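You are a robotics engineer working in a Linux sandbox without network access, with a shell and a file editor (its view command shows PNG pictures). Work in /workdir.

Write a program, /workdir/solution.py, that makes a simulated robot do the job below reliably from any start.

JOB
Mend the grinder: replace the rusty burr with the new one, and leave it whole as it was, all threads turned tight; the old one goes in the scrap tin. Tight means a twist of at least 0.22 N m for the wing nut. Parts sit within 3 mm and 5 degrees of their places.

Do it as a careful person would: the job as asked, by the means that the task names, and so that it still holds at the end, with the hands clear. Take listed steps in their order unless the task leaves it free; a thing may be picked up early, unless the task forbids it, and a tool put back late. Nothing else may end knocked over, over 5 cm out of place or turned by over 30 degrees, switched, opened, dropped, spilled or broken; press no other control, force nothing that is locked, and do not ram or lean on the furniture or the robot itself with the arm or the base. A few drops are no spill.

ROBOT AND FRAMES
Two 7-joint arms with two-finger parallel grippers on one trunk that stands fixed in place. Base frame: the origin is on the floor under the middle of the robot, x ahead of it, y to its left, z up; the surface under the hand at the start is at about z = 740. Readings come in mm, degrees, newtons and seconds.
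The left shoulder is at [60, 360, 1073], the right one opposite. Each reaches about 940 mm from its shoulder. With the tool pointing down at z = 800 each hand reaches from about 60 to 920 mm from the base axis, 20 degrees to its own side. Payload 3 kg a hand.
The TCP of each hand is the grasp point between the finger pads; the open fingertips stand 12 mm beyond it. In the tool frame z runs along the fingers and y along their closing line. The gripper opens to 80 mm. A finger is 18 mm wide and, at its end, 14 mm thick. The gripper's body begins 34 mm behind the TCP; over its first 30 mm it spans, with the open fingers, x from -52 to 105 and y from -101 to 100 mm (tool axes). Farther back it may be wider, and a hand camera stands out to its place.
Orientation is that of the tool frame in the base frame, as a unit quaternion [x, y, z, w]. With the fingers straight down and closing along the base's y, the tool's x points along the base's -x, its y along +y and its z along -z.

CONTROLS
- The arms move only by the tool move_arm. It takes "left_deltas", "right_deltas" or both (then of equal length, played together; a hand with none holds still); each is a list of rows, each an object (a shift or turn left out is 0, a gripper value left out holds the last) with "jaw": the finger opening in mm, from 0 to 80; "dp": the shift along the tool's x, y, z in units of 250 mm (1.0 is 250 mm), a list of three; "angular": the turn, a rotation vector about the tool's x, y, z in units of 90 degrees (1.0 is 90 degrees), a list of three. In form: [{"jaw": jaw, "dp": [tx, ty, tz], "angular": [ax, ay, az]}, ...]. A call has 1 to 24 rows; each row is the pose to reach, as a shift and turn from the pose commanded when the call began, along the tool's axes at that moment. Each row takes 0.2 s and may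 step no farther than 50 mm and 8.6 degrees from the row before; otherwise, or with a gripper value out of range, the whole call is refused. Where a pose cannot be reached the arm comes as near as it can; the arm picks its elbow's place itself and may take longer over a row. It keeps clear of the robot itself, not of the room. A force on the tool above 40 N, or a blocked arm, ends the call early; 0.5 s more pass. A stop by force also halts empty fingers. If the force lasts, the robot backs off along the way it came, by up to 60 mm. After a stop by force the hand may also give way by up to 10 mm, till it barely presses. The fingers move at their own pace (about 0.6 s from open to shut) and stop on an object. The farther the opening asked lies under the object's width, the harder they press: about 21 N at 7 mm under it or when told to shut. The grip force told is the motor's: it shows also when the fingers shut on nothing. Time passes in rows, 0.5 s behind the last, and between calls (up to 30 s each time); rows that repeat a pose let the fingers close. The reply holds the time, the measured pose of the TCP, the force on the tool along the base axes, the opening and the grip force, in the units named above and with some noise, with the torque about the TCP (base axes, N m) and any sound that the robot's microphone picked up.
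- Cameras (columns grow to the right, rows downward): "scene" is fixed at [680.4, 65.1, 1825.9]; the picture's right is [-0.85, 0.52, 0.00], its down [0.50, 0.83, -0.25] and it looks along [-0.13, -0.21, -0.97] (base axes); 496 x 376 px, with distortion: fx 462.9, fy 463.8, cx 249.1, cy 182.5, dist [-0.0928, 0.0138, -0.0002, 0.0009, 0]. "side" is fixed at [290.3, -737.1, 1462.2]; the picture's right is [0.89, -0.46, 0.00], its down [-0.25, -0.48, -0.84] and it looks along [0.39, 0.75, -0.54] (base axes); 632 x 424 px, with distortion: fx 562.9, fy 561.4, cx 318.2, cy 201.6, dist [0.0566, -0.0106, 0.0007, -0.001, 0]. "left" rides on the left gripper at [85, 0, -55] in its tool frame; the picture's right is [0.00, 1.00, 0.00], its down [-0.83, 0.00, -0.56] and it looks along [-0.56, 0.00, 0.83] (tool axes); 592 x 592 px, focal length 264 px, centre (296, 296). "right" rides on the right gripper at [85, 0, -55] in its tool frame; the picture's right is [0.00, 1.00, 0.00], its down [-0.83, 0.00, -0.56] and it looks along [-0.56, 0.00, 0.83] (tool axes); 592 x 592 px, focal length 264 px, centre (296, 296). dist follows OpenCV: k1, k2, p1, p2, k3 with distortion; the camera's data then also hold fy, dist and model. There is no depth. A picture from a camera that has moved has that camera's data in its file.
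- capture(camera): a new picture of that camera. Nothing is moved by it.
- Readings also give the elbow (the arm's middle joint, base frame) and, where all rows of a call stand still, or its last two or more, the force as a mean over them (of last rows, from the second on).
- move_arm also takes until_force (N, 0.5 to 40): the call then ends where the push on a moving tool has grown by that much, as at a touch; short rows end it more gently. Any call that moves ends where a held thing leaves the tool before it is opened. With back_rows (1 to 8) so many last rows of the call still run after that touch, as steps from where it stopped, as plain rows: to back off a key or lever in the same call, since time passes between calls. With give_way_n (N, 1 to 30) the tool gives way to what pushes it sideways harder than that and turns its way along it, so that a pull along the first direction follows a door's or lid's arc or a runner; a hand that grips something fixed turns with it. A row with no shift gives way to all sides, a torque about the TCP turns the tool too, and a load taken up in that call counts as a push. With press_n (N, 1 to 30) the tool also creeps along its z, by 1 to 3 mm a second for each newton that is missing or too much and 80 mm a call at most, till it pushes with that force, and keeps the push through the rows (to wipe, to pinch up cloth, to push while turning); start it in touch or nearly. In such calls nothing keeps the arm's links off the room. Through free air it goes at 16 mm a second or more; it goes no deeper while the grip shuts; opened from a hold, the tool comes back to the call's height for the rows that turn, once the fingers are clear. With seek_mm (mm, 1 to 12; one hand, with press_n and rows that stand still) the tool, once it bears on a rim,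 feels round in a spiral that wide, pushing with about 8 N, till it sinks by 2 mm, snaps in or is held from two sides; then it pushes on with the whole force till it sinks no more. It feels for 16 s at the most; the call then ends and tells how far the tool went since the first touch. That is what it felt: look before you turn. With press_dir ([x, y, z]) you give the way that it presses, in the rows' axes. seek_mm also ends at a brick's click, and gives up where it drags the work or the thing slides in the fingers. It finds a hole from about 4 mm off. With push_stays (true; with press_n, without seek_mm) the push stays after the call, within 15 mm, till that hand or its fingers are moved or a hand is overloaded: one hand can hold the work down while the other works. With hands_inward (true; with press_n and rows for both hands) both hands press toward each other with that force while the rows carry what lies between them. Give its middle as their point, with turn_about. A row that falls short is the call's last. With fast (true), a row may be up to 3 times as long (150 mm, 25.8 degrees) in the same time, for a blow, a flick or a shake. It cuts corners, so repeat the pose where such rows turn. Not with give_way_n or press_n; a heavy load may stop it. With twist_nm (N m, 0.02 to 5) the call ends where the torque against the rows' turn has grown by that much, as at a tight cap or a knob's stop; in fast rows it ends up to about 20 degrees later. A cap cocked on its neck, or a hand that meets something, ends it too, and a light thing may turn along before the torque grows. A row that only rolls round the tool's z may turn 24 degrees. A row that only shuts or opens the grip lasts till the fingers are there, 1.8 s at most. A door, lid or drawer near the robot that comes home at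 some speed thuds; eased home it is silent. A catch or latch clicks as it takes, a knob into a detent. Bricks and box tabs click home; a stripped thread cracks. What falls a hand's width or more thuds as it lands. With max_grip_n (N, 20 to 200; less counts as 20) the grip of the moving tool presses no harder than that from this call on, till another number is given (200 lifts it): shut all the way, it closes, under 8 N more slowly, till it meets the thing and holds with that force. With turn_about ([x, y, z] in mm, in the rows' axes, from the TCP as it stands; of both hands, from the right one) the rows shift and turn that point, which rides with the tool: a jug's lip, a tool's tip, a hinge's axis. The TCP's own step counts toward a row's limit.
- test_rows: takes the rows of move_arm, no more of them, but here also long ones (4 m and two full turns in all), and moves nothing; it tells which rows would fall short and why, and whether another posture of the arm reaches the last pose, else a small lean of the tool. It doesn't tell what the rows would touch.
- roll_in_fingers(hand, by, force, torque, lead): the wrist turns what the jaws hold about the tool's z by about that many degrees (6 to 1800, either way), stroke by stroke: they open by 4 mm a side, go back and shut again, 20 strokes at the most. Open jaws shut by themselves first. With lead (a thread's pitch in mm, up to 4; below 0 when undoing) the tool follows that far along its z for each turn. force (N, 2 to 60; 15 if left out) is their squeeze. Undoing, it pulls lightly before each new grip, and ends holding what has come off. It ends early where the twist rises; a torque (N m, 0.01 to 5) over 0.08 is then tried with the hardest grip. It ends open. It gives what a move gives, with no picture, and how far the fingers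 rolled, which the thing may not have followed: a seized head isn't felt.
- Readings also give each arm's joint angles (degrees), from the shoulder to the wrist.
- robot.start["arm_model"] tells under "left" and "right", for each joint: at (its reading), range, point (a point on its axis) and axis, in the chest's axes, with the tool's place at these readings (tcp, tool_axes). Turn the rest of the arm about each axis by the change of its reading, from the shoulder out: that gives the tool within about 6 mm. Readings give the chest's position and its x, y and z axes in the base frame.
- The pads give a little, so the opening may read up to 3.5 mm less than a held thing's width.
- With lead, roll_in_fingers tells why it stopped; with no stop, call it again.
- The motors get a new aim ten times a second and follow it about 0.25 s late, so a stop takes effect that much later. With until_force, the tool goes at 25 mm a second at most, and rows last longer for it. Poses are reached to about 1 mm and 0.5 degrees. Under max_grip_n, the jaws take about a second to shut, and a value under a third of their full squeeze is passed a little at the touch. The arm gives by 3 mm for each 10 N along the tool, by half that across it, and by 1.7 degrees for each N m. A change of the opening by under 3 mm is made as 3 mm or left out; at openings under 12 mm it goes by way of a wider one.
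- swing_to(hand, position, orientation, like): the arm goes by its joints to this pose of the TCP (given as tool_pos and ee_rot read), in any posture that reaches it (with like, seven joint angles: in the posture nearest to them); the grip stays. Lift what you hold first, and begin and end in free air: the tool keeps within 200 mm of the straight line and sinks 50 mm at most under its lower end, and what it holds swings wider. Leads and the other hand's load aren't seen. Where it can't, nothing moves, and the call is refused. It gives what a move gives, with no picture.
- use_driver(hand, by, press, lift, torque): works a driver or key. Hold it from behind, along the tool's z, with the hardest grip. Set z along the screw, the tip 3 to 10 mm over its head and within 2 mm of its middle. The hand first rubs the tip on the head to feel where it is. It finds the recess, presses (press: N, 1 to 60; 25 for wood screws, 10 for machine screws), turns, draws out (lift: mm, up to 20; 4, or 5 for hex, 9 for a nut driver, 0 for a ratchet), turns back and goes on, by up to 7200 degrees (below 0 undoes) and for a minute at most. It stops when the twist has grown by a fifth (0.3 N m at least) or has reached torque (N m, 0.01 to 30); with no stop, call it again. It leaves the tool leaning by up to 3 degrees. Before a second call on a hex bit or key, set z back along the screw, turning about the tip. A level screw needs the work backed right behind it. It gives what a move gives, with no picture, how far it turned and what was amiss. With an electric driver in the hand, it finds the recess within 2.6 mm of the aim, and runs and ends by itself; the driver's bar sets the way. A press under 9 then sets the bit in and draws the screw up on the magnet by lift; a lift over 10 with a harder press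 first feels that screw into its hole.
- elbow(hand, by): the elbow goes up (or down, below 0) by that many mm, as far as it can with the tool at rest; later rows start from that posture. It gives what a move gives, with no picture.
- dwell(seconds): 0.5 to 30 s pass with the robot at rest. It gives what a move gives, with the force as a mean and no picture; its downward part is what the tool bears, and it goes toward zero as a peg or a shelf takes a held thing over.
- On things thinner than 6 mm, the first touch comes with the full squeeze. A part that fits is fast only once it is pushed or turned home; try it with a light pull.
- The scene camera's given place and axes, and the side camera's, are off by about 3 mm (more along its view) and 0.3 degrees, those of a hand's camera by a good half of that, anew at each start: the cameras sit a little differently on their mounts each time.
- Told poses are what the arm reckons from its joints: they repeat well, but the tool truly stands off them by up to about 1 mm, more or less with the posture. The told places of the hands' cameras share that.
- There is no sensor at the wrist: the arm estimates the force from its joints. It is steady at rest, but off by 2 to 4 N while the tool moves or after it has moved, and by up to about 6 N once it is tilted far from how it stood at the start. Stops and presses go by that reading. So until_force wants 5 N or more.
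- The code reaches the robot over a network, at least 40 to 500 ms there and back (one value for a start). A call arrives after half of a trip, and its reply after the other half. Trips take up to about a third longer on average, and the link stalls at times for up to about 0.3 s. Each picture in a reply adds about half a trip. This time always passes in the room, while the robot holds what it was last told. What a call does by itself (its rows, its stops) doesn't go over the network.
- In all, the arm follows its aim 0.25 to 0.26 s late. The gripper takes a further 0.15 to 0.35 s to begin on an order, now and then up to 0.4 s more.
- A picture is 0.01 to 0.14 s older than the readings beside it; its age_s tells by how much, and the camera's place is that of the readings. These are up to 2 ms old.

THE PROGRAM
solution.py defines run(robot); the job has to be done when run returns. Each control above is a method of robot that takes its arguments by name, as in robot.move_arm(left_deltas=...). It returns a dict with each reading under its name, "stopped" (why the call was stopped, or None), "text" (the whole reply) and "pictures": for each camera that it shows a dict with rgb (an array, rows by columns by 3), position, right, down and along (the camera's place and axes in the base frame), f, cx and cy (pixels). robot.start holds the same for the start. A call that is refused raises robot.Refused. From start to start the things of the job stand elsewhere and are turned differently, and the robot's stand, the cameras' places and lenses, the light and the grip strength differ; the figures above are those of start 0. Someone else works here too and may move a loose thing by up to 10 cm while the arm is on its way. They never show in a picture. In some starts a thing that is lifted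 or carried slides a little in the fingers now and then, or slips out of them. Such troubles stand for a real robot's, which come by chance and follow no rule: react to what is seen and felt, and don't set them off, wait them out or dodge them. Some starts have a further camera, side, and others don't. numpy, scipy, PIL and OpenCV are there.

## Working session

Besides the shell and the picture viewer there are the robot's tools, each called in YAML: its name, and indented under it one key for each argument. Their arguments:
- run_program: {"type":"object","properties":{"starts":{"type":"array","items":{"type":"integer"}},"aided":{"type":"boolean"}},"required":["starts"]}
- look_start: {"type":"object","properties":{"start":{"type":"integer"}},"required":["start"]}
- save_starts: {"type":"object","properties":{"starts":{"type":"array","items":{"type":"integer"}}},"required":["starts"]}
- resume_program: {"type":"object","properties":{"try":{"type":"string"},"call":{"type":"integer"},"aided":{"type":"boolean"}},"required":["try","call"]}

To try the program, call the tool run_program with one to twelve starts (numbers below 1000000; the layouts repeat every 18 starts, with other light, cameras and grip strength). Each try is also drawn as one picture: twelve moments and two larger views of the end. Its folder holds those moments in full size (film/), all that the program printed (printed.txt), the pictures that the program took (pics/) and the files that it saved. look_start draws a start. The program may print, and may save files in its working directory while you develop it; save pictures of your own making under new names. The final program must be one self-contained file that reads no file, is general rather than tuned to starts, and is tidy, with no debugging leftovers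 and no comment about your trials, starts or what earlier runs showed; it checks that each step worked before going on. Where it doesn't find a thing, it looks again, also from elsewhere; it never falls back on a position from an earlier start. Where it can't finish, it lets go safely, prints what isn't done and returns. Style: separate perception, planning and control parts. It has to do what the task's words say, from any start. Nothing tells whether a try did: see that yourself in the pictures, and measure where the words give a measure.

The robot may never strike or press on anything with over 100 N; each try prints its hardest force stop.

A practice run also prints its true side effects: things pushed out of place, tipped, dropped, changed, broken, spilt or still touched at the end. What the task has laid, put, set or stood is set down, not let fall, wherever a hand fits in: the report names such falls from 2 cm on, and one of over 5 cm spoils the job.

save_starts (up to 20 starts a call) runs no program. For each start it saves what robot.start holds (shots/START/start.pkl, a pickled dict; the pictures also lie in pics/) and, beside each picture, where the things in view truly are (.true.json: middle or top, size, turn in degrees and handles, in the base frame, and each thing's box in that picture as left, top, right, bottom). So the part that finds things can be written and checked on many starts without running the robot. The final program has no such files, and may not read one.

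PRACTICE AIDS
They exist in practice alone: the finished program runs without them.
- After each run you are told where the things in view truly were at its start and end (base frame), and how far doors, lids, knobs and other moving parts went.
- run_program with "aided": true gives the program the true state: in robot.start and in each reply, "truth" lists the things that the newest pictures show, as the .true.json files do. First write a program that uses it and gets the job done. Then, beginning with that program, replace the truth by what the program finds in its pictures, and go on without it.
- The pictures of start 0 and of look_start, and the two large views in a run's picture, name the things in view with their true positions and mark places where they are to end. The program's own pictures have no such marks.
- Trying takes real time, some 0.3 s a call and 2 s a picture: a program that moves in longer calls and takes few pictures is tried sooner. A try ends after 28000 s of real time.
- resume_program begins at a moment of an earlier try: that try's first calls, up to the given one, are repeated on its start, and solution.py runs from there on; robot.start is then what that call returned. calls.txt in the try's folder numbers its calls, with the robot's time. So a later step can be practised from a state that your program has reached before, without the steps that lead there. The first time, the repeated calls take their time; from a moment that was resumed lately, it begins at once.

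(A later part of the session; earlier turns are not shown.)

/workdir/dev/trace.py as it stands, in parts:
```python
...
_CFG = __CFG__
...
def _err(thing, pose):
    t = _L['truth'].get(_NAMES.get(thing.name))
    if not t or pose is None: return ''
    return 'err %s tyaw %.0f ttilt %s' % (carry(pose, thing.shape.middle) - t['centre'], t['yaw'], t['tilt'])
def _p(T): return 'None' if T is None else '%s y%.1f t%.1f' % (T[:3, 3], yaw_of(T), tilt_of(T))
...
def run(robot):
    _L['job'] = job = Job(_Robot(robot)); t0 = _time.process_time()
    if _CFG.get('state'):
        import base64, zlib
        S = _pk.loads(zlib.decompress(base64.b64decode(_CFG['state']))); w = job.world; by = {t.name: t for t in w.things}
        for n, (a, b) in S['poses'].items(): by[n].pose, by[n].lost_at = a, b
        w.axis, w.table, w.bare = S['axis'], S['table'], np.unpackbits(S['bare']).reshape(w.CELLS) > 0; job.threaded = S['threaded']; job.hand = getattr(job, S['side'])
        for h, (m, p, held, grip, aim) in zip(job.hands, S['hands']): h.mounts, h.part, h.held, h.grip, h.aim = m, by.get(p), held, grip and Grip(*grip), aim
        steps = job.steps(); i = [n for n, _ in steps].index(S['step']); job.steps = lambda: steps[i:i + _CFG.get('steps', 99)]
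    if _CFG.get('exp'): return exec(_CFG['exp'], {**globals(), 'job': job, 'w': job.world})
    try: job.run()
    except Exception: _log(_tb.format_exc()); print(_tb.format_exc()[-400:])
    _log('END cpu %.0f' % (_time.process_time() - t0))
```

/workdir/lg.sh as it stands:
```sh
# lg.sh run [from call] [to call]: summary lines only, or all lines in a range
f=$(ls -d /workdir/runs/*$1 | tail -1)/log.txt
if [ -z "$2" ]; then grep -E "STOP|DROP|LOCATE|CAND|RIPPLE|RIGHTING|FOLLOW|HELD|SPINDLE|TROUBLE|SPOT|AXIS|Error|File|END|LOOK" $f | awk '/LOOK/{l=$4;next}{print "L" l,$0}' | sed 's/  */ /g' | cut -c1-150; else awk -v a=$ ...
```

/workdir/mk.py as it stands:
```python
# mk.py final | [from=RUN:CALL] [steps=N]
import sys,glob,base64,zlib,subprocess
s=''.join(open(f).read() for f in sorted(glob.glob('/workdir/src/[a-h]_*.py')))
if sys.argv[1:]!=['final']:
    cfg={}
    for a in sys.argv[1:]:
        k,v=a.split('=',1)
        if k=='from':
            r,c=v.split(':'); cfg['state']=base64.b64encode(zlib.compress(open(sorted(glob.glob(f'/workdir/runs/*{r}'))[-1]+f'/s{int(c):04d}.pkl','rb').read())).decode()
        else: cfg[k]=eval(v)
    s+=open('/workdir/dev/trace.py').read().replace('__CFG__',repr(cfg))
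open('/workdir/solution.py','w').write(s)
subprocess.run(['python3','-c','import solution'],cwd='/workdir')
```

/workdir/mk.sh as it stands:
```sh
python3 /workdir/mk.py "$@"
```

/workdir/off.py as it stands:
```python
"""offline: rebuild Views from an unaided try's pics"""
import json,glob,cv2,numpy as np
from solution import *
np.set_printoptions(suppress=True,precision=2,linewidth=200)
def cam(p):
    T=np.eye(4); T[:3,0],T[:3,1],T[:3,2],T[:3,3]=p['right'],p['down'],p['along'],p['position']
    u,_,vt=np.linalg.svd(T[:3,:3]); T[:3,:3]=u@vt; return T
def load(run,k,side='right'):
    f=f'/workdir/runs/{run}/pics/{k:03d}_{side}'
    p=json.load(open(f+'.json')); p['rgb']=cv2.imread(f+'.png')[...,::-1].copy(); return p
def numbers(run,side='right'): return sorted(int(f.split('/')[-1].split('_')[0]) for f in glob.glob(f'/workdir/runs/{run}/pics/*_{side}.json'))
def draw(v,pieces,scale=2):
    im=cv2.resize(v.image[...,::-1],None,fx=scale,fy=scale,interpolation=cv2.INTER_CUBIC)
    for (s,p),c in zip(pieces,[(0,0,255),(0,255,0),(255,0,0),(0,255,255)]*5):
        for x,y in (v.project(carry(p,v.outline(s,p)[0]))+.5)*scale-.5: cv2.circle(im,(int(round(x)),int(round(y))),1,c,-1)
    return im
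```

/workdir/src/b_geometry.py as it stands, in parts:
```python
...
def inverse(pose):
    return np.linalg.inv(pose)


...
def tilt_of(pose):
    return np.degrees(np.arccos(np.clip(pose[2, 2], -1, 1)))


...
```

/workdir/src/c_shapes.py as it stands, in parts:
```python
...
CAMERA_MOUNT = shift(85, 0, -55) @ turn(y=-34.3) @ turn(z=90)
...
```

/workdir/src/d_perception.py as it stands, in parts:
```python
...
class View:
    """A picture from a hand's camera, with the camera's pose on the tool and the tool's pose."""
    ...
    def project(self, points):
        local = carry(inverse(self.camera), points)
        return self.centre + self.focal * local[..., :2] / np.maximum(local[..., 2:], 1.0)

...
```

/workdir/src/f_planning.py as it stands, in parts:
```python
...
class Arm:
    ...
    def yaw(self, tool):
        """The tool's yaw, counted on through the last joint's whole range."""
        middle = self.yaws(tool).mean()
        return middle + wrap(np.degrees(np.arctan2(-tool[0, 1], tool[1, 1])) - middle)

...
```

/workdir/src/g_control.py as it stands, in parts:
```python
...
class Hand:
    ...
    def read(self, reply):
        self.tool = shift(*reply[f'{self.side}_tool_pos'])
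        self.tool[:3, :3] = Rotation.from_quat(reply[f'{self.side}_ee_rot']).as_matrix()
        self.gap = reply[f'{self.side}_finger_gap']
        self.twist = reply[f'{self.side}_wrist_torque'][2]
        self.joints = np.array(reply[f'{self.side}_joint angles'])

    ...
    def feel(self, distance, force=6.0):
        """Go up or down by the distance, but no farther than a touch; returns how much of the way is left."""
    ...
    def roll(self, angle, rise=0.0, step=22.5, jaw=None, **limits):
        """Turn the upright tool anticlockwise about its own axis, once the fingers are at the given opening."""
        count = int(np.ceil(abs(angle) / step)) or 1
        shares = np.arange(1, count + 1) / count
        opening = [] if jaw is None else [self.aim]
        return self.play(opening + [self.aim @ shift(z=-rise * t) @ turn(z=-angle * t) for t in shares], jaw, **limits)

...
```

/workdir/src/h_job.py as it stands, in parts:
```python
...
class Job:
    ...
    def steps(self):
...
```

run_program:
  starts: [127,128,129,130,131,132,133,134,135,136,137,138]

```text
start 127: the program ran to its end; ended at 1717 s after 662 calls; force stops 0; side effects: none; picture: runs/041_start127/film.png
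truly, at the start (base frame, mm): burr middle [673.0, -58.0, 746.0], turned -116.0 degrees; grinder runner middle [720.0, -190.0, 861.0], turned -90.0 degrees; grinder bell middle [720.0, -190.0, 841.0], turned -90.0 degrees; grinder crank middle [720.0, -223.0, 916.0], turned -90.0 degrees; brass bush middle [720.0, -190.0, 909.0], turned -90.0 degrees; wing nut middle [720.0, -190.0, 924.0], turned -90.0 degrees; scrap tin top [660.0, 108.0, 744.0], turned -93.0 degrees; scrap tin middle [660.0, 108.0, 752.0], turned -93.0 degrees
truly, at the end (base frame, mm): burr middle [720.0, -190.0, 811.0], turned -163.0 degrees; grinder runner middle [720.0, -189.0, 861.0], turned -90.0 degrees; grinder bell middle [720.0, -189.0, 841.0], turned -89.0 degrees; grinder crank middle [720.0, -222.0, 916.0], turned -90.0 degrees; brass bush middle [721.0, -190.0, 909.0], turned -52.0 degrees; wing nut middle [720.0, -190.0, 924.0], turned 18.0 degrees; rusty burr middle [662.0, 110.0, 750.0], turned -33.0 degrees; scrap tin top [661.0, 108.0, 744.0], turned -93.0 degrees; folded teal t-shirt middle [572.0, 705.0, 771.0], turned -89.0 degrees; folded teal t-shirt middle [575.0, 709.0, 750.0], turned -91.0 degrees
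take off the wing nut: the wing nut slipped
take off the wing nut: the wing nut slipped
fit the crank: the crank slipped
fit the bush: the bush slipped
fit the bush: the bush slipped
fit the bush: the bush slipped
fit the bush: the bush slipped
Done: the new burr is fitted, the nut is tight and the rusty burr is in the tin.

start 128: the program ran to its end; ended at 1301 s after 524 calls; force stops 1, the hardest at 40 N; side effects: none; picture: runs/041_start128/film.png
truly, at the start (base frame, mm): burr middle [587.0, -51.0, 746.0], turned 151.0 degrees; grinder runner middle [670.0, -140.0, 861.0], turned -90.0 degrees; grinder bell middle [670.0, -140.0, 841.0], turned -90.0 degrees; grinder crank middle [670.0, -173.0, 916.0], turned -90.0 degrees; brass bush middle [670.0, -140.0, 909.0], turned -90.0 degrees; wing nut middle [670.0, -140.0, 924.0], turned -90.0 degrees; scrap tin top [721.0, 159.0, 744.0], turned -110.0 degrees
truly, at the end (base frame, mm): burr middle [671.0, -140.0, 811.0], turned 60.0 degrees; grinder runner middle [671.0, -140.0, 861.0], turned -92.0 degrees; grinder bell middle [671.0, -139.0, 841.0], turned -87.0 degrees; grinder crank middle [669.0, -173.0, 916.0], turned -93.0 degrees; brass bush middle [671.0, -139.0, 909.0], turned -92.0 degrees; wing nut middle [670.0, -140.0, 924.0], turned -95.0 degrees; rusty burr middle [722.0, 160.0, 750.0], turned -5.0 degrees; scrap tin top [721.0, 159.0, 744.0], turned -110.0 degrees; folded teal t-shirt middle [522.0, 755.0, 771.0], turned -89.0 degrees; folded teal t-shirt middle [525.0, 760.0, 750.0], turned -91.0 degrees
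Done: the new burr is fitted, the nut is tight and the rusty burr is in the tin.

start 129: the program ran to its end; ended at 1391 s after 569 calls; force stops 0; side effects: none; picture: runs/041_start129/film.png
truly, at the start (base frame, mm): burr middle [660.0, -1.0, 746.0], turned 137.0 degrees; grinder runner middle [670.0, -140.0, 861.0], turned -90.0 degrees; grinder bell middle [670.0, -140.0, 841.0], turned -90.0 degrees; grinder crank middle [670.0, -173.0, 916.0], turned -90.0 degrees; brass bush middle [670.0, -140.0, 909.0], turned -90.0 degrees; wing nut middle [670.0, -140.0, 924.0], turned -90.0 degrees; scrap tin top [669.0, 148.0, 744.0], turned -56.0 degrees; scrap tin middle [669.0, 148.0, 752.0], turned -56.0 degrees
truly, at the end (base frame, mm): burr middle [670.0, -139.0, 811.0], turned 135.0 degrees; grinder runner middle [669.0, -140.0, 861.0], turned -90.0 degrees; grinder bell middle [670.0, -140.0, 841.0], turned -99.0 degrees; grinder crank middle [669.0, -173.0, 916.0], turned -91.0 degrees; brass bush middle [671.0, -140.0, 909.0], turned -92.0 degrees; wing nut middle [670.0, -140.0, 924.0], turned 24.0 degrees; rusty burr middle [670.0, 148.0, 750.0], turned -71.0 degrees; scrap tin top [669.0, 148.0, 744.0], turned -56.0 degrees; folded teal t-shirt middle [522.0, 755.0, 771.0], turned -89.0 degrees; folded teal t-shirt middle [525.0, 759.0, 750.0], turned -91.0 degrees
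fit the crank: the crank slipped
screw the wing nut tight: the wing nut slipped
Done: the new burr is fitted, the nut is tight and the rusty burr is in the tin.

start 130: the program ran to its end; ended at 1192 s after 522 calls; force stops 0; side effects: none; picture: runs/041_start130/film.png
truly, at the start (base frame, mm): burr middle [696.0, -278.0, 746.0], turned 20.0 degrees; grinder runner middle [720.0, -90.0, 861.0], turned -90.0 degrees; grinder bell middle [720.0, -90.0, 841.0], turned -90.0 degrees; grinder crank middle [720.0, -123.0, 916.0], turned -90.0 degrees; brass bush middle [720.0, -90.0, 909.0], turned -90.0 degrees; wing nut middle [720.0, -90.0, 924.0], turned -90.0 degrees; scrap tin top [600.0, 115.0, 744.0], turned 24.0 degrees; scrap tin middle [600.0, 115.0, 752.0], turned 24.0 degrees
truly, at the end (base frame, mm): burr middle [720.0, -89.0, 811.0], turned 11.0 degrees; grinder runner middle [721.0, -89.0, 861.0], turned -91.0 degrees; grinder bell middle [721.0, -90.0, 841.0], turned -106.0 degrees; grinder crank middle [720.0, -122.0, 916.0], turned -91.0 degrees; brass bush middle [721.0, -90.0, 909.0], turned -92.0 degrees; wing nut middle [720.0, -90.0, 924.0], turned 27.0 degrees; rusty burr middle [599.0, 116.0, 750.0], turned -51.0 degrees; scrap tin top [600.0, 115.0, 744.0], turned 24.0 degrees; folded teal t-shirt middle [572.0, 805.0, 771.0], turned -89.0 degrees; folded teal t-shirt middle [575.0, 809.0, 750.0], turned -91.0 degrees
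Done: the new burr is fitted, the nut is tight and the rusty burr is in the tin.

start 131: the program ran to its end; ended at 1351 s after 535 calls; force stops 0; side effects: none; picture: runs/041_start131/film.png
truly, at the start (base frame, mm): burr middle [787.0, -152.0, 746.0], turned 124.0 degrees; grinder runner middle [670.0, -140.0, 861.0], turned -90.0 degrees; grinder bell middle [670.0, -140.0, 841.0], turned -90.0 degrees; grinder crank middle [670.0, -173.0, 916.0], turned -90.0 degrees; brass bush middle [670.0, -140.0, 909.0], turned -90.0 degrees; wing nut middle [670.0, -140.0, 924.0], turned -90.0 degrees; scrap tin top [746.0, 172.0, 744.0], turned -128.0 degrees; scrap tin middle [746.0, 172.0, 752.0], turned -128.0 degrees
truly, at the end (base frame, mm): burr middle [670.0, -140.0, 811.0], turned 126.0 degrees; grinder runner middle [670.0, -139.0, 861.0], turned -91.0 degrees; grinder bell middle [670.0, -140.0, 841.0], turned -85.0 degrees; grinder crank middle [670.0, -172.0, 916.0], turned -91.0 degrees; brass bush middle [671.0, -140.0, 909.0], turned -91.0 degrees; wing nut middle [670.0, -140.0, 924.0], turned 24.0 degrees; rusty burr middle [746.0, 173.0, 750.0], turned -9.0 degrees; scrap tin top [746.0, 172.0, 744.0], turned -128.0 degrees; folded teal t-shirt middle [522.0, 755.0, 771.0], turned -89.0 degrees; folded teal t-shirt middle [525.0, 759.0, 750.0], turned -91.0 degrees
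fit the new burr: the new burr slipped
Done: the new burr is fitted, the nut is tight and the rusty burr is in the tin.

start 132: the program ran to its end; ended at 1184 s after 525 calls; force stops 0; side effects: none; picture: runs/041_start132/film.png
truly, at the start (base frame, mm): burr middle [532.0, -215.0, 746.0], turned 25.0 degrees; grinder runner middle [670.0, -190.0, 861.0], turned -90.0 degrees; grinder bell middle [670.0, -190.0, 841.0], turned -90.0 degrees; grinder crank middle [670.0, -223.0, 916.0], turned -90.0 degrees; brass bush middle [670.0, -190.0, 909.0], turned -90.0 degrees; wing nut middle [670.0, -190.0, 924.0], turned -90.0 degrees; scrap tin top [776.0, 107.0, 744.0], turned -89.0 degrees
truly, at the end (base frame, mm): burr middle [670.0, -190.0, 811.0], turned 40.0 degrees; grinder runner middle [670.0, -189.0, 861.0], turned -91.0 degrees; grinder bell middle [671.0, -190.0, 841.0], turned -89.0 degrees; grinder crank middle [670.0, -222.0, 916.0], turned -91.0 degrees; brass bush middle [671.0, -189.0, 909.0], turned -91.0 degrees; wing nut middle [670.0, -190.0, 924.0], turned 78.0 degrees; rusty burr middle [777.0, 108.0, 750.0], turned -59.0 degrees; scrap tin top [776.0, 107.0, 744.0], turned -89.0 degrees
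Done: the new burr is fitted, the nut is tight and the rusty burr is in the tin.

start 133: the program ran to its end; ended at 1248 s after 542 calls; force stops 0; side effects: none; picture: runs/041_start133/film.png
truly, at the start (base frame, mm): burr middle [567.0, -90.0, 746.0], turned 137.0 degrees; grinder runner middle [720.0, -190.0, 861.0], turned -90.0 degrees; grinder bell middle [720.0, -190.0, 841.0], turned -90.0 degrees; grinder crank middle [720.0, -223.0, 916.0], turned -90.0 degrees; brass bush middle [720.0, -190.0, 909.0], turned -90.0 degrees; wing nut middle [720.0, -190.0, 924.0], turned -90.0 degrees; scrap tin top [677.0, 141.0, 744.0], turned -94.0 degrees; scrap tin middle [677.0, 141.0, 752.0], turned -94.0 degrees
truly, at the end (base frame, mm): burr middle [721.0, -190.0, 811.0], turned 76.0 degrees; grinder runner middle [720.0, -190.0, 861.0], turned -88.0 degrees; grinder bell middle [720.0, -190.0, 841.0], turned -91.0 degrees; grinder crank middle [721.0, -223.0, 916.0], turned -89.0 degrees; brass bush middle [721.0, -189.0, 909.0], turned -92.0 degrees; wing nut middle [720.0, -190.0, 924.0], turned 18.0 degrees; rusty burr middle [677.0, 140.0, 750.0], turned -79.0 degrees; scrap tin top [677.0, 141.0, 744.0], turned -94.0 degrees; folded teal t-shirt middle [572.0, 705.0, 771.0], turned -89.0 degrees; folded teal t-shirt middle [575.0, 710.0, 750.0], turned -91.0 degrees
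fit the runner: the runner slipped
fit the runner: the runner slipped
screw the wing nut tight: the wing nut slipped
Done: the new burr is fitted, the nut is tight and the rusty burr is in the tin.

start 134: the program ran to its end; ended at 1143 s after 493 calls; force stops 0; side effects: none; picture: runs/041_start134/film.png
truly, at the start (base frame, mm): burr middle [626.0, -137.0, 746.0], turned 144.0 degrees; grinder runner middle [720.0, 10.0, 861.0], turned -90.0 degrees; grinder bell middle [720.0, 10.0, 841.0], turned -90.0 degrees; grinder crank middle [720.0, -23.0, 916.0], turned -90.0 degrees; brass bush middle [720.0, 10.0, 909.0], turned -90.0 degrees; wing nut middle [720.0, 10.0, 924.0], turned -90.0 degrees; scrap tin top [661.0, 217.0, 744.0], turned -109.0 degrees; scrap tin middle [661.0, 217.0, 752.0], turned -109.0 degrees
truly, at the end (base frame, mm): grinder runner middle [720.0, 10.0, 861.0], turned -90.0 degrees; grinder bell middle [720.0, 10.0, 841.0], turned -95.0 degrees; grinder crank middle [720.0, -22.0, 916.0], turned -90.0 degrees; brass bush middle [721.0, 11.0, 909.0], turned -91.0 degrees; wing nut middle [720.0, 10.0, 924.0], turned 32.0 degrees; rusty burr middle [663.0, 218.0, 750.0], turned -3.0 degrees; scrap tin top [661.0, 217.0, 744.0], turned -109.0 degrees
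Done: the new burr is fitted, the nut is tight and the rusty burr is in the tin.

start 135: the program ran to its end; ended at 1207 s after 531 calls; force stops 0; side effects: none; picture: runs/041_start135/film.png
truly, at the start (base frame, mm): burr middle [748.0, 0.0, 746.0], turned -33.0 degrees; grinder runner middle [770.0, -140.0, 861.0], turned -90.0 degrees; grinder bell middle [770.0, -140.0, 841.0], turned -90.0 degrees; grinder crank middle [770.0, -173.0, 916.0], turned -90.0 degrees; brass bush middle [770.0, -140.0, 909.0], turned -90.0 degrees; wing nut middle [770.0, -140.0, 924.0], turned -90.0 degrees; scrap tin top [759.0, 181.0, 744.0], turned -80.0 degrees; scrap tin middle [759.0, 181.0, 752.0], turned -80.0 degrees
truly, at the end (base frame, mm): burr middle [770.0, -139.0, 811.0], turned -33.0 degrees; grinder runner middle [771.0, -140.0, 861.0], turned -91.0 degrees; grinder bell middle [770.0, -140.0, 841.0], turned -92.0 degrees; grinder crank middle [770.0, -173.0, 916.0], turned -91.0 degrees; brass bush middle [771.0, -139.0, 909.0], turned -107.0 degrees; wing nut middle [770.0, -140.0, 924.0], turned 20.0 degrees; rusty burr middle [759.0, 181.0, 750.0], turned -49.0 degrees; scrap tin top [759.0, 181.0, 744.0], turned -80.0 degrees; folded teal t-shirt middle [622.0, 755.0, 771.0], turned -89.0 degrees; folded teal t-shirt middle [625.0, 760.0, 750.0], turned -91.0 degrees
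take off the wing nut: the wing nut slipped
fit the bush: the bush slipped
Done: the new burr is fitted, the nut is tight and the rusty burr is in the tin.

start 136: the program ran to its end; ended at 557 s after 237 calls; force stops 0; side effects: none; picture: runs/041_start136/film.png
truly, at the start (base frame, mm): burr middle [806.0, -142.0, 746.0], turned -36.0 degrees; grinder runner middle [720.0, -190.0, 861.0], turned -90.0 degrees; grinder bell middle [720.0, -190.0, 841.0], turned -90.0 degrees; grinder crank middle [720.0, -223.0, 916.0], turned -90.0 degrees; brass bush middle [720.0, -190.0, 909.0], turned -90.0 degrees; wing nut middle [720.0, -190.0, 924.0], turned -90.0 degrees; scrap tin top [755.0, 93.0, 744.0], turned -80.0 degrees; scrap tin middle [755.0, 93.0, 752.0], turned -80.0 degrees
truly, at the end (base frame, mm): burr middle [806.0, -142.0, 746.0], turned -36.0 degrees; grinder runner middle [720.0, -190.0, 861.0], turned -90.0 degrees; grinder bell middle [720.0, -190.0, 841.0], turned -90.0 degrees; grinder crank middle [720.0, -224.0, 915.0], turned -90.0 degrees; brass bush middle [720.0, -190.0, 910.0], turned -90.0 degrees; wing nut middle [720.0, -190.0, 933.0], turned -54.0 degrees; scrap tin top [755.0, 93.0, 744.0], turned -80.0 degrees; folded teal t-shirt middle [572.0, 705.0, 771.0], turned -89.0 degrees
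take off the wing nut: the wing nut slipped
take off the wing nut: the wing nut slipped
take off the wing nut: the wing nut slipped
take off the wing nut: the wing nut slipped
take off the wing nut: the wing nut slipped
take off the wing nut: the wing nut slipped
take off the wing nut: the wing nut slipped
take off the wing nut: the wing nut slipped
take off the wing nut: the wing nut slipped
take off the wing nut: the wing nut slipped
Stopped: could not take off the wing nut. Not done: take off the wing nut; take off the bush; take off the crank; take off the bell; take off the runner; put the rusty burr in the tin; fit the new burr; fit the runner; fit the bell; fit the crank; fit the bush; screw the wing nut tight; check the work.

start 137: the program ran to its end; ended at 1210 s after 524 calls; force stops 0; side effects: none; picture: runs/041_start137/film.png
truly, at the start (base frame, mm): burr middle [611.0, -138.0, 746.0], turned -69.0 degrees; grinder runner middle [820.0, -140.0, 861.0], turned -90.0 degrees; grinder bell middle [820.0, -140.0, 841.0], turned -90.0 degrees; grinder crank middle [820.0, -173.0, 916.0], turned -90.0 degrees; brass bush middle [820.0, -140.0, 909.0], turned -90.0 degrees; wing nut middle [820.0, -140.0, 924.0], turned -90.0 degrees; scrap tin top [756.0, -2.0, 744.0], turned -169.0 degrees
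truly, at the end (base frame, mm): burr middle [820.0, -140.0, 811.0], turned -128.0 degrees; grinder runner middle [820.0, -139.0, 861.0], turned -90.0 degrees; grinder bell middle [820.0, -141.0, 841.0], turned -83.0 degrees; grinder crank middle [819.0, -172.0, 916.0], turned -91.0 degrees; brass bush middle [821.0, -140.0, 909.0], turned 178.0 degrees; wing nut middle [820.0, -140.0, 924.0], turned 82.0 degrees; rusty burr middle [755.0, -2.0, 750.0], turned -4.0 degrees; scrap tin top [756.0, -2.0, 744.0], turned -169.0 degrees; folded teal t-shirt middle [672.0, 755.0, 771.0], turned -89.0 degrees; folded teal t-shirt middle [675.0, 759.0, 750.0], turned -91.0 degrees
Done: the new burr is fitted, the nut is tight and the rusty burr is in the tin.

start 138: the program ran to its end; ended at 1232 s after 517 calls; force stops 0; side effects: none; picture: runs/041_start138/film.png
truly, at the start (base frame, mm): burr middle [607.0, -71.0, 746.0], turned 165.0 degrees; grinder runner middle [670.0, -190.0, 861.0], turned -90.0 degrees; grinder bell middle [670.0, -190.0, 841.0], turned -90.0 degrees; grinder crank middle [670.0, -223.0, 916.0], turned -90.0 degrees; brass bush middle [670.0, -190.0, 909.0], turned -90.0 degrees; wing nut middle [670.0, -190.0, 924.0], turned -90.0 degrees; scrap tin top [775.0, 82.0, 744.0], turned -65.0 degrees; scrap tin middle [775.0, 82.0, 752.0], turned -65.0 degrees
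truly, at the end (base frame, mm): burr middle [670.0, -189.0, 811.0], turned 150.0 degrees; grinder runner middle [670.0, -190.0, 861.0], turned -90.0 degrees; grinder bell middle [671.0, -190.0, 841.0], turned -84.0 degrees; grinder crank middle [669.0, -223.0, 916.0], turned -91.0 degrees; brass bush middle [671.0, -189.0, 909.0], turned -91.0 degrees; wing nut middle [670.0, -190.0, 924.0], turned 11.0 degrees; rusty burr middle [775.0, 83.0, 750.0], turned -35.0 degrees; scrap tin top [775.0, 82.0, 744.0], turned -65.0 degrees
Done: the new burr is fitted, the nut is tight and the rusty burr is in the tin.
```

```bash
cd /workdir && ls runs/041_start136/ runs/041_start136/pics | head -30 | tr '\n' ' '; sed -n 14,90p runs/041_start136/calls.txt | awk '{printf "%s:%s:%s ", $1,$2,substr($4,1,3)}'; ls runs/041_start136/pics | grep png | tr '\n' ' '
```

```text
runs/041_start136/: calls.txt film film.png pics printed.txt solution.py  runs/041_start136/pics: 000_left.json 000_left.png 000_right.json 000_right.png 000_scene.json 000_scene.png 000_side.json 000_side.png 004_right.json 004_right.png 006_right.json 006_right.png 009_right.json 009_right.png 012_right.json 012_right.png 016_right.json 016_right.png 018_right.json 018_right.png 023_right.json 14:43.5:cap 15:52.1:mov 16:57.4:mov 17:57.6:cap 18:59.3:mov 19:60.6:mov 20:61.8:mov 21:66.3:mov 22:67.5:mov 23:68.8:mov 24:70.5:mov 25:73.5:mov 26:77.0:mov 27:79.2:mov 28:81.8:mov 29:85.3:mov 30:87.0:mov 31:89.6:mov 32:93.3:mov 33:95.0:mov 34:97.7:mov 35:101.3:mov 36:103.5:mov 37:106.2:mov 38:109.9:mov 39:112.0:mov 40:114.7:mov 41:118.4:mov 42:120.0:mov 43:122.7:mov 44:126.0:mov 45:127.9:mov 46:130.6:mov 47:132.2:mov 48:133.5:mov 49:137.1:mov 50:138.8:mov 51:141.4:mov 52:143.1:mov 53:144.4:mov 54:148.1:mov 55:149.9:mov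 56:152.6:mov 57:154.2:mov 58:155.5:mov 59:159.2:mov 60:160.9:mov 61:163.5:mov 62:165.2:mov 63:166.4:mov 64:170.1:mov 65:171.8:mov 66:174.4:mov 67:176.1:mov 68:178.9:mov 69:181.1:mov 70:182.8:dwe 71:188.3:mov 72:193.8:mov 73:193.9:cap 74:198.1:mov 75:198.3:cap 76:202.5:mov 77:202.6:cap 78:210.0:mov 79:210.1:cap 80:212.0:mov 81:216.2:mov 82:217.5:mov 83:219.7:mov 84:221.2:mov 85:222.8:dwe 86:225.1:mov 87:230.6:mov 88:232.0:mov 89:232.2:cap 90:236.4:mov 000_left.png 000_right.png 000_scene.png 000_side.png 004_right.png 006_right.png 009_right.png 012_right.png 016_right.png 018_right.png 023_right.png 095_right.png 097_right.png 099_right.png 102_right.png 113_right.png 116_right.png 118_right.png 120_right.png 136_right.png 139_right.png 141_right.png 143_right.png 157_right.png 159_right.png 161_right.png 164_right.png 179_right.png 181_right.png 183_right.png 186_right.png 197_right.png 199_right.png 201_right.png 203_right.png 217_right.png 220_right.png 222_right.png 224_right.png 240_right.png 242_right.png 245_right.png 247_right.png 262_right.png 264_right.png 266_right.png 268_right.png 
```

View /workdir/runs/041_start136/film.png

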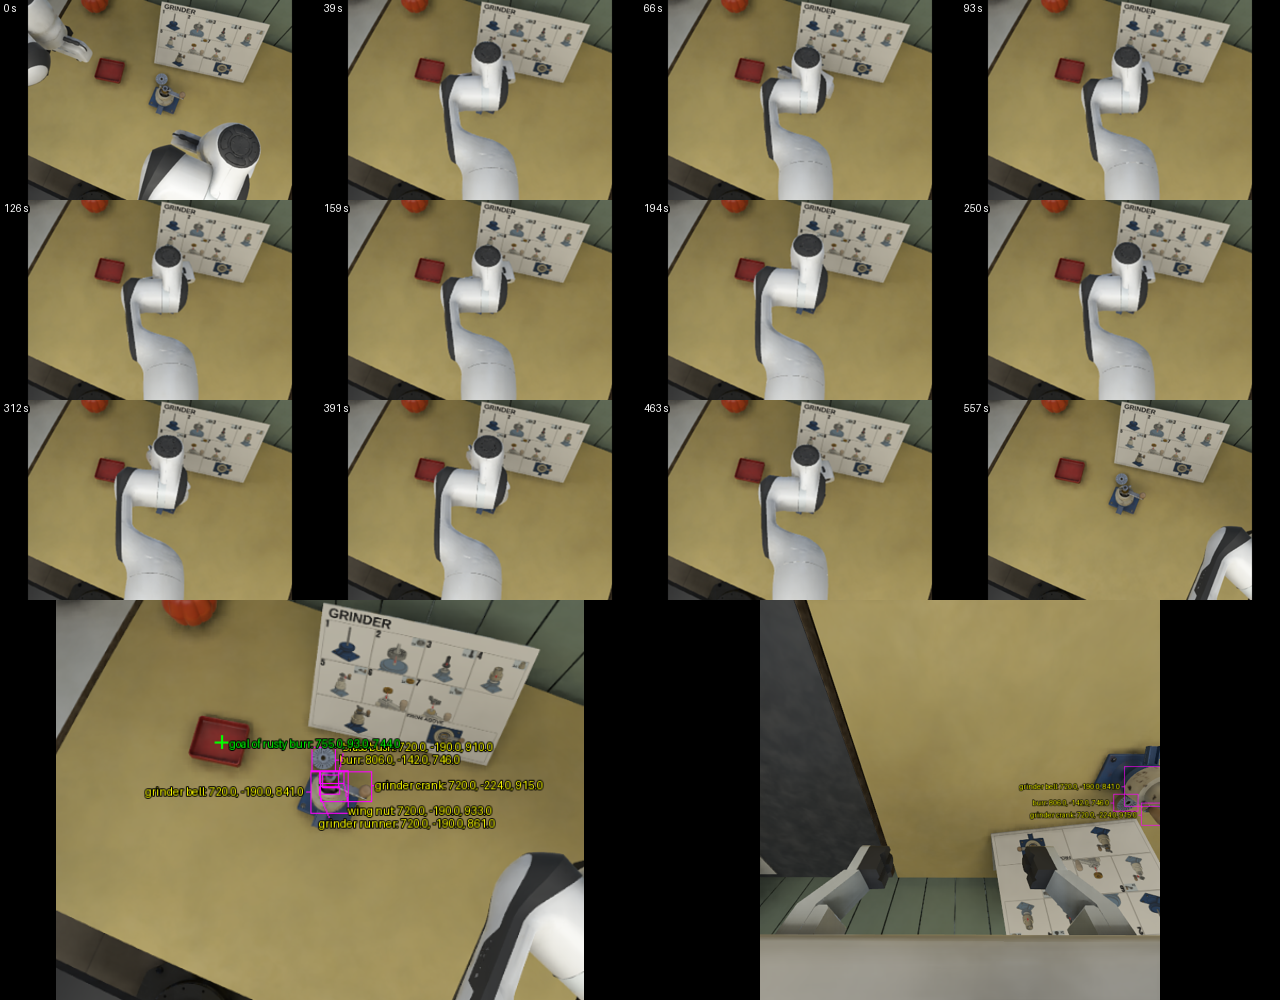

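```bash
cd /workdir && python3 - <<'E'
s=open('dev/trace.py').read()
s=s.replace("    if _CFG.get('exp'): return","    elif _CFG.get('steps'):\n        steps = job.steps(); job.steps = lambda: steps[:_CFG['steps']]\n    if _CFG.get('exp'): return")
open('dev/trace.py','w').write(s)
E
sh mk.sh steps=3; sed -n 84,125p runs/041_start136/calls.txt | awk '{printf "%s:%s:%s ", $1,$2,substr($4,1,3)}'
```

```text
84:221.2:mov 85:222.8:dwe 86:225.1:mov 87:230.6:mov 88:232.0:mov 89:232.2:cap 90:236.4:mov 91:236.5:cap 92:240.7:mov 93:240.8:cap 94:248.2:mov 95:248.3:cap 96:250.1:mov 97:251.3:mov 98:252.6:mov 99:257.0:mov 100:258.3:mov 101:259.5:mov 102:260.8:mov 103:262.4:mov 104:263.7:mov 105:265.3:dwe 106:267.0:mov 107:272.5:mov 108:274.2:mov 109:274.3:cap 110:278.5:mov 111:278.6:cap 112:282.8:mov 113:282.9:cap 114:289.9:mov 115:290.0:cap 116:291.7:mov 117:296.1:mov 118:297.4:mov 119:298.6:mov 120:299.9:mov 121:302.1:mov 122:303.3:mov 123:304.9:dwe 124:306.8:mov 125:312.3:mov 
```

run_program:
  starts: [136]
  aided: true

```text
start 136: the program ran to its end; ended at 202 s after 78 calls; force stops 0; side effects: none; picture: runs/042_start136/film.png
truly, at the start (base frame, mm): burr middle [806.0, -142.0, 746.0], turned -36.0 degrees; grinder runner middle [720.0, -190.0, 861.0], turned -90.0 degrees; grinder bell middle [720.0, -190.0, 841.0], turned -90.0 degrees; grinder crank middle [720.0, -223.0, 916.0], turned -90.0 degrees; brass bush middle [720.0, -190.0, 909.0], turned -90.0 degrees; wing nut middle [720.0, -190.0, 924.0], turned -90.0 degrees; scrap tin top [755.0, 93.0, 744.0], turned -80.0 degrees; scrap tin middle [755.0, 93.0, 752.0], turned -80.0 degrees
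truly, at the end (base frame, mm): burr middle [806.0, -142.0, 746.0], turned -36.0 degrees; grinder runner middle [720.0, -190.0, 861.0], turned -90.0 degrees; grinder bell middle [720.0, -190.0, 841.0], turned -90.0 degrees; grinder crank middle [720.0, -224.0, 915.0], turned -90.0 degrees; brass bush middle [720.0, -190.0, 910.0], turned -90.0 degrees; wing nut middle [569.0, -361.0, 751.0], turned 135.0 degrees; scrap tin top [755.0, 93.0, 744.0], turned -80.0 degrees; folded teal t-shirt middle [572.0, 705.0, 771.0], turned -89.0 degrees
Done: the new burr is fitted, the nut is tight and the rusty burr is in the tin.
```

```bash
cd /workdir && cat > p136.py <<'E'
from off import *
ims=[]
for k in (23,95,97,99,102,113,116,120,136,143,164,186):
    p=load('041_start136',k); T=cam(p); tool=T@inverse(CAMERA_MOUNT); v=View(p,CAMERA_MOUNT,tool)
    x,y=v.project(np.array([720,-190,932.]))
    im=cv2.resize(cv2.getRectSubPix(v.image[...,::-1].copy(),(170,170),(float(x),float(y))),None,fx=1.5,fy=1.5,interpolation=cv2.INTER_CUBIC)
    cv2.putText(im,str(k),(3,14),0,.5,(0,0,255),1); ims.append(im)
    print(k,tool[:3,3],'yaw %.0f'%np.degrees(np.arctan2(-tool[0,1],tool[1,1])),'lean %.1f'%(180-tilt_of(tool)))
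cv2.imwrite('v/p136.png',np.vstack([np.hstack(ims[:6]),np.hstack(ims[6:])]))
E
python3 p136.py; sh lg.sh 042_start136 56 70 | cut -c1-140
```

```text
23 [ 718.31 -190.08  964.71] yaw 0 lean 0.1
95 [ 719.07 -190.47 1007.52] yaw -60 lean 0.1
97 [ 718.94 -191.06 1008.08] yaw 30 lean 0.1
99 [ 719.23 -190.31 1007.96] yaw 120 lean 0.2
102 [ 719.03 -190.54  973.76] yaw 35 lean 0.4
113 [ 720.02 -190.36 1008.18] yaw -60 lean 0.5
116 [ 719.75 -190.98 1007.86] yaw 30 lean 0.4
120 [ 719.85 -190.14  973.31] yaw 31 lean 0.3
136 [ 718.81 -190.23 1008.31] yaw -60 lean 0.2
143 [ 719.09 -190.    973.59] yaw 37 lean 0.3
164 [ 719.12 -190.26  972.98] yaw 34 lean 0.4
186 [ 718.7  -190.35  972.51] yaw 37 lean 0.3
c56 149s take.unscrew.nut_is_free r [ 719.6 -190.5 942.4] y216 l0 e [-0.6 0. 0. ] gap 45.3 F [-0.6 -1.9 0.2] Tz 0.02 J-26,43,51,93,-37,63,-1
c57 152s park.take.unscrew r [ 719.9 -190.6 942.5] y35 l0 e [-0.3 -0.1 0.1] gap 58.3 F [-0.4 -0.3 0.6] Tz 0.02 J-3,32,21,94,-14,56,-13 
c58 154s take.unscrew.shut r [ 719.8 -190.5 942.6] y35 l0 e [-0.4 0. 0.2] gap 45.3 F [-0.8 -0.7 0.8] Tz 0.04 J-3,32,21,94,-14,56,-13 
c59 157s park.take.unscrew r [ 719.7 -190.3 943.4] y215 l0 e [-0.5 0.2 0.3] gap 45.2 F [ 0.4 -1.8 0.8] Tz 0.16 J-26,43,51,93,-36,62,-180 
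c60 158s take.unscrew.nut_is_free r [ 719.7 -190.3 943.4] y215 l0 e [-0.5 0.2 -2.7] gap 45.2 F [ 0.6 -1.6 -7.7] Tz 0.15 J-26,43,51,93,-36,62
c61 160s take.unscrew.nut_is_free r [ 719.7 -190.3 943.4] y215 l0 e [-0.5 0.2 0.3] gap 45.2 F [-0.3 -2.4 0.6] Tz 0.16 J-26,43,51,93,-36,62,-
c62 163s park.take.unscrew r [ 720.2 -190.2 943.8] y36 l0 e [-0. 0.3 0.7] gap 58.2 F [-1.7 0.3 0.2] Tz 0.16 J-3,32,20,94,-13,56,-13 
c63 165s take.unscrew.shut r [ 720.1 -190.1 943.7] y36 l0 e [-0.1 0.4 0.6] gap 45.2 F [-1.4 0.1 0.1] Tz 0.13 J-3,32,20,94,-13,56,-14 
c64 167s park.take.unscrew r [ 719.7 -190.7 944.5] y215 l0 e [-0.5 -0.2 0.6] gap 45.2 F [-1.1 -0.5 0.7] Tz 0.2 J-27,43,52,93,-37,63,-180 
c65 169s take.unscrew.nut_is_free r [ 719.9 -190.5 946.5] y215 l0 e [-0.3 0. -0.4] gap 45.2 F [-0.6 0. -0.3] Tz 0.11 J-27,43,52,93,-37,63,-1
c66 172s park.take r [ 719.5 -191. 956.4] y215 l0 e [-0.7 -0.5 -0.2] gap 45.2 F [ 0. -0.9 -0.2] Tz -0.11 J-27,42,52,92,-36,64,-180 {'until_f
c67 174s lay.look_from.travel r [ 719.4 -191. 988. ] y215 l0 e [-0.8 -0.5 0.7] gap 45.2 F [ 0.5 -1.3 0.9] Tz -0.02 J-28,40,54,91,-35,67,-182
c70 187s lay.look_from.travel r [ 569.9 -360.1 792. ] y45 l0 e [-0.2 -0.2 -0.3] gap 45.2 F [-0.7 -0.4 1.3] Tz 0.21 J-29,27,25,133,-28,24,-25
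```

View /workdir/v/p136.png

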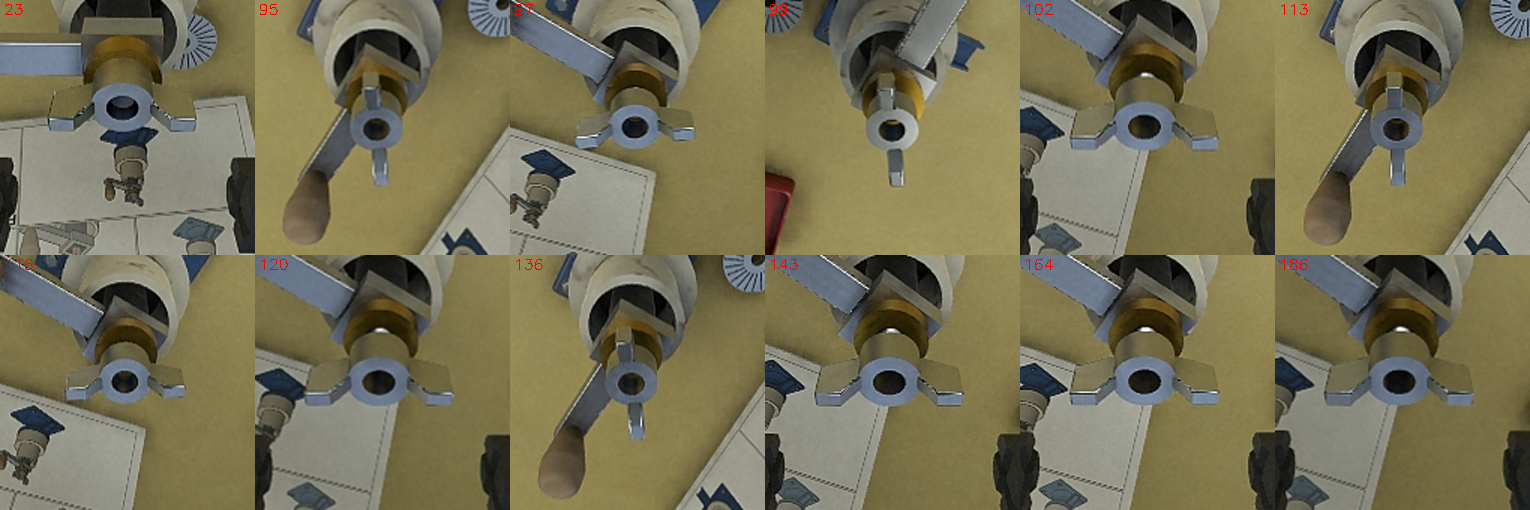

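```bash
cd /workdir && cat > x1.txt <<'E'
r=job.right.robot; h=job.right
def show(tag,rep): print(tag, rep['right_tool_pos'], 'yaw %.0f'%h.arm.yaw(h.tool), 'gap', rep['right_finger_gap'], 'grip', rep['right_gripper_force'], 'F', rep['right_ft_force'], 'T', rep['right_wrist_torque'], rep.get('stopped'), [l for l in rep['text'].split('\n') if not l.startswith(('time','left','right','chest'))][:3])
show('start', r.start)
for i in range(8):
    h.roll(6, 0.025); show('roll', _L['rep'])
p=r.capture(camera='right'); print([t for t in p['truth'] if 'nut' in t['name']])
E
sh mk.sh "exp=open('/workdir/x1.txt').read()"
```

```text
(no output)
```

resume_program:
  try: "041_start136"
  call: 83
  aided: true

```text
start 136: the program ran to its end; ended at 230 s after 9 calls; force stops 0; side effects: pm nut is still touched; picture: runs/043_start136/film.png
truly, at the start (base frame, mm): burr middle [806.0, -142.0, 746.0], turned -36.0 degrees; grinder runner middle [720.0, -190.0, 861.0], turned -90.0 degrees; grinder bell middle [720.0, -190.0, 841.0], turned -90.0 degrees; grinder crank middle [720.0, -223.0, 916.0], turned -90.0 degrees; brass bush middle [720.0, -190.0, 909.0], turned -90.0 degrees; wing nut middle [720.0, -190.0, 924.0], turned -90.0 degrees; scrap tin top [755.0, 93.0, 744.0], turned -80.0 degrees; scrap tin middle [755.0, 93.0, 752.0], turned -80.0 degrees
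truly, at the end (base frame, mm): burr middle [806.0, -142.0, 746.0], turned -36.0 degrees; grinder runner middle [720.0, -190.0, 861.0], turned -90.0 degrees; grinder bell middle [720.0, -190.0, 841.0], turned -90.0 degrees; grinder crank middle [720.0, -224.0, 915.0], turned -90.0 degrees; brass bush middle [720.0, -190.0, 910.0], turned -90.0 degrees; wing nut middle [720.0, -190.0, 933.0], turned -64.0 degrees; scrap tin top [755.0, 93.0, 744.0], turned -80.0 degrees; grinder leaflet middle [994.0, -273.0, 873.0], turned -81.0 degrees; folded teal t-shirt middle [572.0, 705.0, 771.0], turned -89.0 degrees; scrap tin middle [755.0, 93.0, 752.0], turned -80.0 degrees
start [720.2, -190.3, 943.4] yaw 35 gap 45.3 grip 27.0 F [-0.7, -0.3, 0.9] T [0.0, -0.06, 0.26] None []
roll [720.2, -190.2, 943.6] yaw 40 gap 45.2 grip 27.1 F [-0.5, -0.3, 0.4] T [0.1, 0.01, -0.46] None []
roll [720.2, -190.2, 943.6] yaw 46 gap 45.3 grip 27.2 F [0.0, 1.3, 3.3] T [0.08, -0.21, -0.25] None []
roll [720.1, -190.2, 943.6] yaw 53 gap 44.9 grip 25.2 F [-0.2, 0.6, 1.8] T [-0.03, -0.14, -0.11] None []
roll [720.1, -190.2, 943.7] yaw 59 gap 43.9 grip 23.4 F [-0.8, -1.7, 0.4] T [0.25, -0.1, 0.11] None []
roll [720.5, -189.3, 943.9] yaw 65 gap 19.8 grip 26.9 F [-0.8, -2.0, 1.0] T [0.32, 0.02, 0.03] stopped in row 3 (right hand): the held thing left the tool; the commanded pose is now the measured one ['stopped in row 3 (right hand): the held thing left the tool; the commanded pose is now the measured one']
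roll [720.4, -189.2, 943.9] yaw 71 gap 19.8 grip 27.3 F [1.1, -1.2, 1.5] T [0.33, 0.09, 0.18] None []
roll [720.2, -189.2, 944.0] yaw 77 gap 19.8 grip 26.7 F [-1.7, 0.0, 2.5] T [0.14, -0.18, 0.25] None []
roll [720.1, -189.2, 944.0] yaw 83 gap 19.7 grip 27.0 F [-0.4, -1.2, 3.1] T [0.12, -0.07, -0.02] None []
[{'name': 'wing nut', 'centre': [720.0, -190.0, 933.0], 'size': [46.0, 21.0, 22.0], 'yaw': -64.0, 'tilt': 0, 'foot_top_z': [922.0, 944.0]}]
```

```bash
cd /workdir && cat > x1.txt <<'E'
r=job.right.robot; h=job.right
def show(tag,rep): print(tag, rep['right_tool_pos'], 'yaw %.0f'%h.arm.yaw(h.tool), 'gap', rep['right_finger_gap'], 'grip', rep['right_gripper_force'], 'F', rep['right_ft_force'], 'T', rep['right_wrist_torque'], rep.get('stopped'))
def nut():
    p=r.capture(camera='right'); print([(t['centre'],t['yaw'],t['tilt']) for t in p['truth'] if 'nut' in t['name']])
show('start', r.start); nut()
for i in range(4):
    h.feel(3,20); show('pull', _L['rep']); nut()
E
sh mk.sh "exp=open('/workdir/x1.txt').read()"
```

```text
(no output)
```

resume_program:
  try: "041_start136"
  call: 83
  aided: true

```text
start 136: the program ran to its end; ended at 228 s after 9 calls; force stops 0; side effects: pm nut is still touched; picture: runs/044_start136/film.png
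truly, at the start (base frame, mm): burr middle [806.0, -142.0, 746.0], turned -36.0 degrees; grinder runner middle [720.0, -190.0, 861.0], turned -90.0 degrees; grinder bell middle [720.0, -190.0, 841.0], turned -90.0 degrees; grinder crank middle [720.0, -223.0, 916.0], turned -90.0 degrees; brass bush middle [720.0, -190.0, 909.0], turned -90.0 degrees; wing nut middle [720.0, -190.0, 924.0], turned -90.0 degrees; scrap tin top [755.0, 93.0, 744.0], turned -80.0 degrees; scrap tin middle [755.0, 93.0, 752.0], turned -80.0 degrees
truly, at the end (base frame, mm): burr middle [806.0, -142.0, 746.0], turned -36.0 degrees; grinder runner middle [720.0, -190.0, 861.0], turned -90.0 degrees; grinder bell middle [720.0, -190.0, 841.0], turned -90.0 degrees; grinder crank middle [720.0, -224.0, 915.0], turned -90.0 degrees; brass bush middle [720.0, -190.0, 910.0], turned -90.0 degrees; wing nut middle [720.0, -190.0, 944.0], turned -54.0 degrees; scrap tin top [755.0, 93.0, 744.0], turned -80.0 degrees; grinder leaflet middle [994.0, -273.0, 873.0], turned -81.0 degrees; folded teal t-shirt middle [572.0, 705.0, 771.0], turned -89.0 degrees; scrap tin middle [755.0, 93.0, 752.0], turned -80.0 degrees; folded teal t-shirt middle [575.0, 709.0, 750.0], turned -91.0 degrees
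start [720.2, -190.3, 943.4] yaw 35 gap 45.3 grip 27.0 F [-0.7, -0.3, 0.9] T [0.0, -0.06, 0.26] None
[([720.0, -190.0, 933.0], -54.0, 0)]
pull [720.1, -190.3, 946.7] yaw 35 gap 45.2 grip 26.8 F [-0.4, 0.6, -0.4] T [-0.03, -0.03, 0.06] None
[([720.0, -190.0, 936.0], -54.0, 0)]
pull [720.3, -190.2, 949.6] yaw 35 gap 45.2 grip 27.3 F [-0.8, 0.4, -1.2] T [-0.04, -0.06, 0.06] None
[([720.0, -190.0, 938.0], -54.0, 0)]
pull [720.2, -190.3, 952.6] yaw 35 gap 45.2 grip 26.5 F [-0.8, -0.1, -1.0] T [0.03, -0.05, 0.01] None
[([720.0, -190.0, 942.0], -54.0, 0)]
pull [720.1, -190.2, 955.1] yaw 35 gap 45.2 grip 26.9 F [-0.9, -0.2, -0.5] T [0.13, 0.07, 0.03] None
[([720.0, -190.0, 944.0], -54.0, 0)]
```

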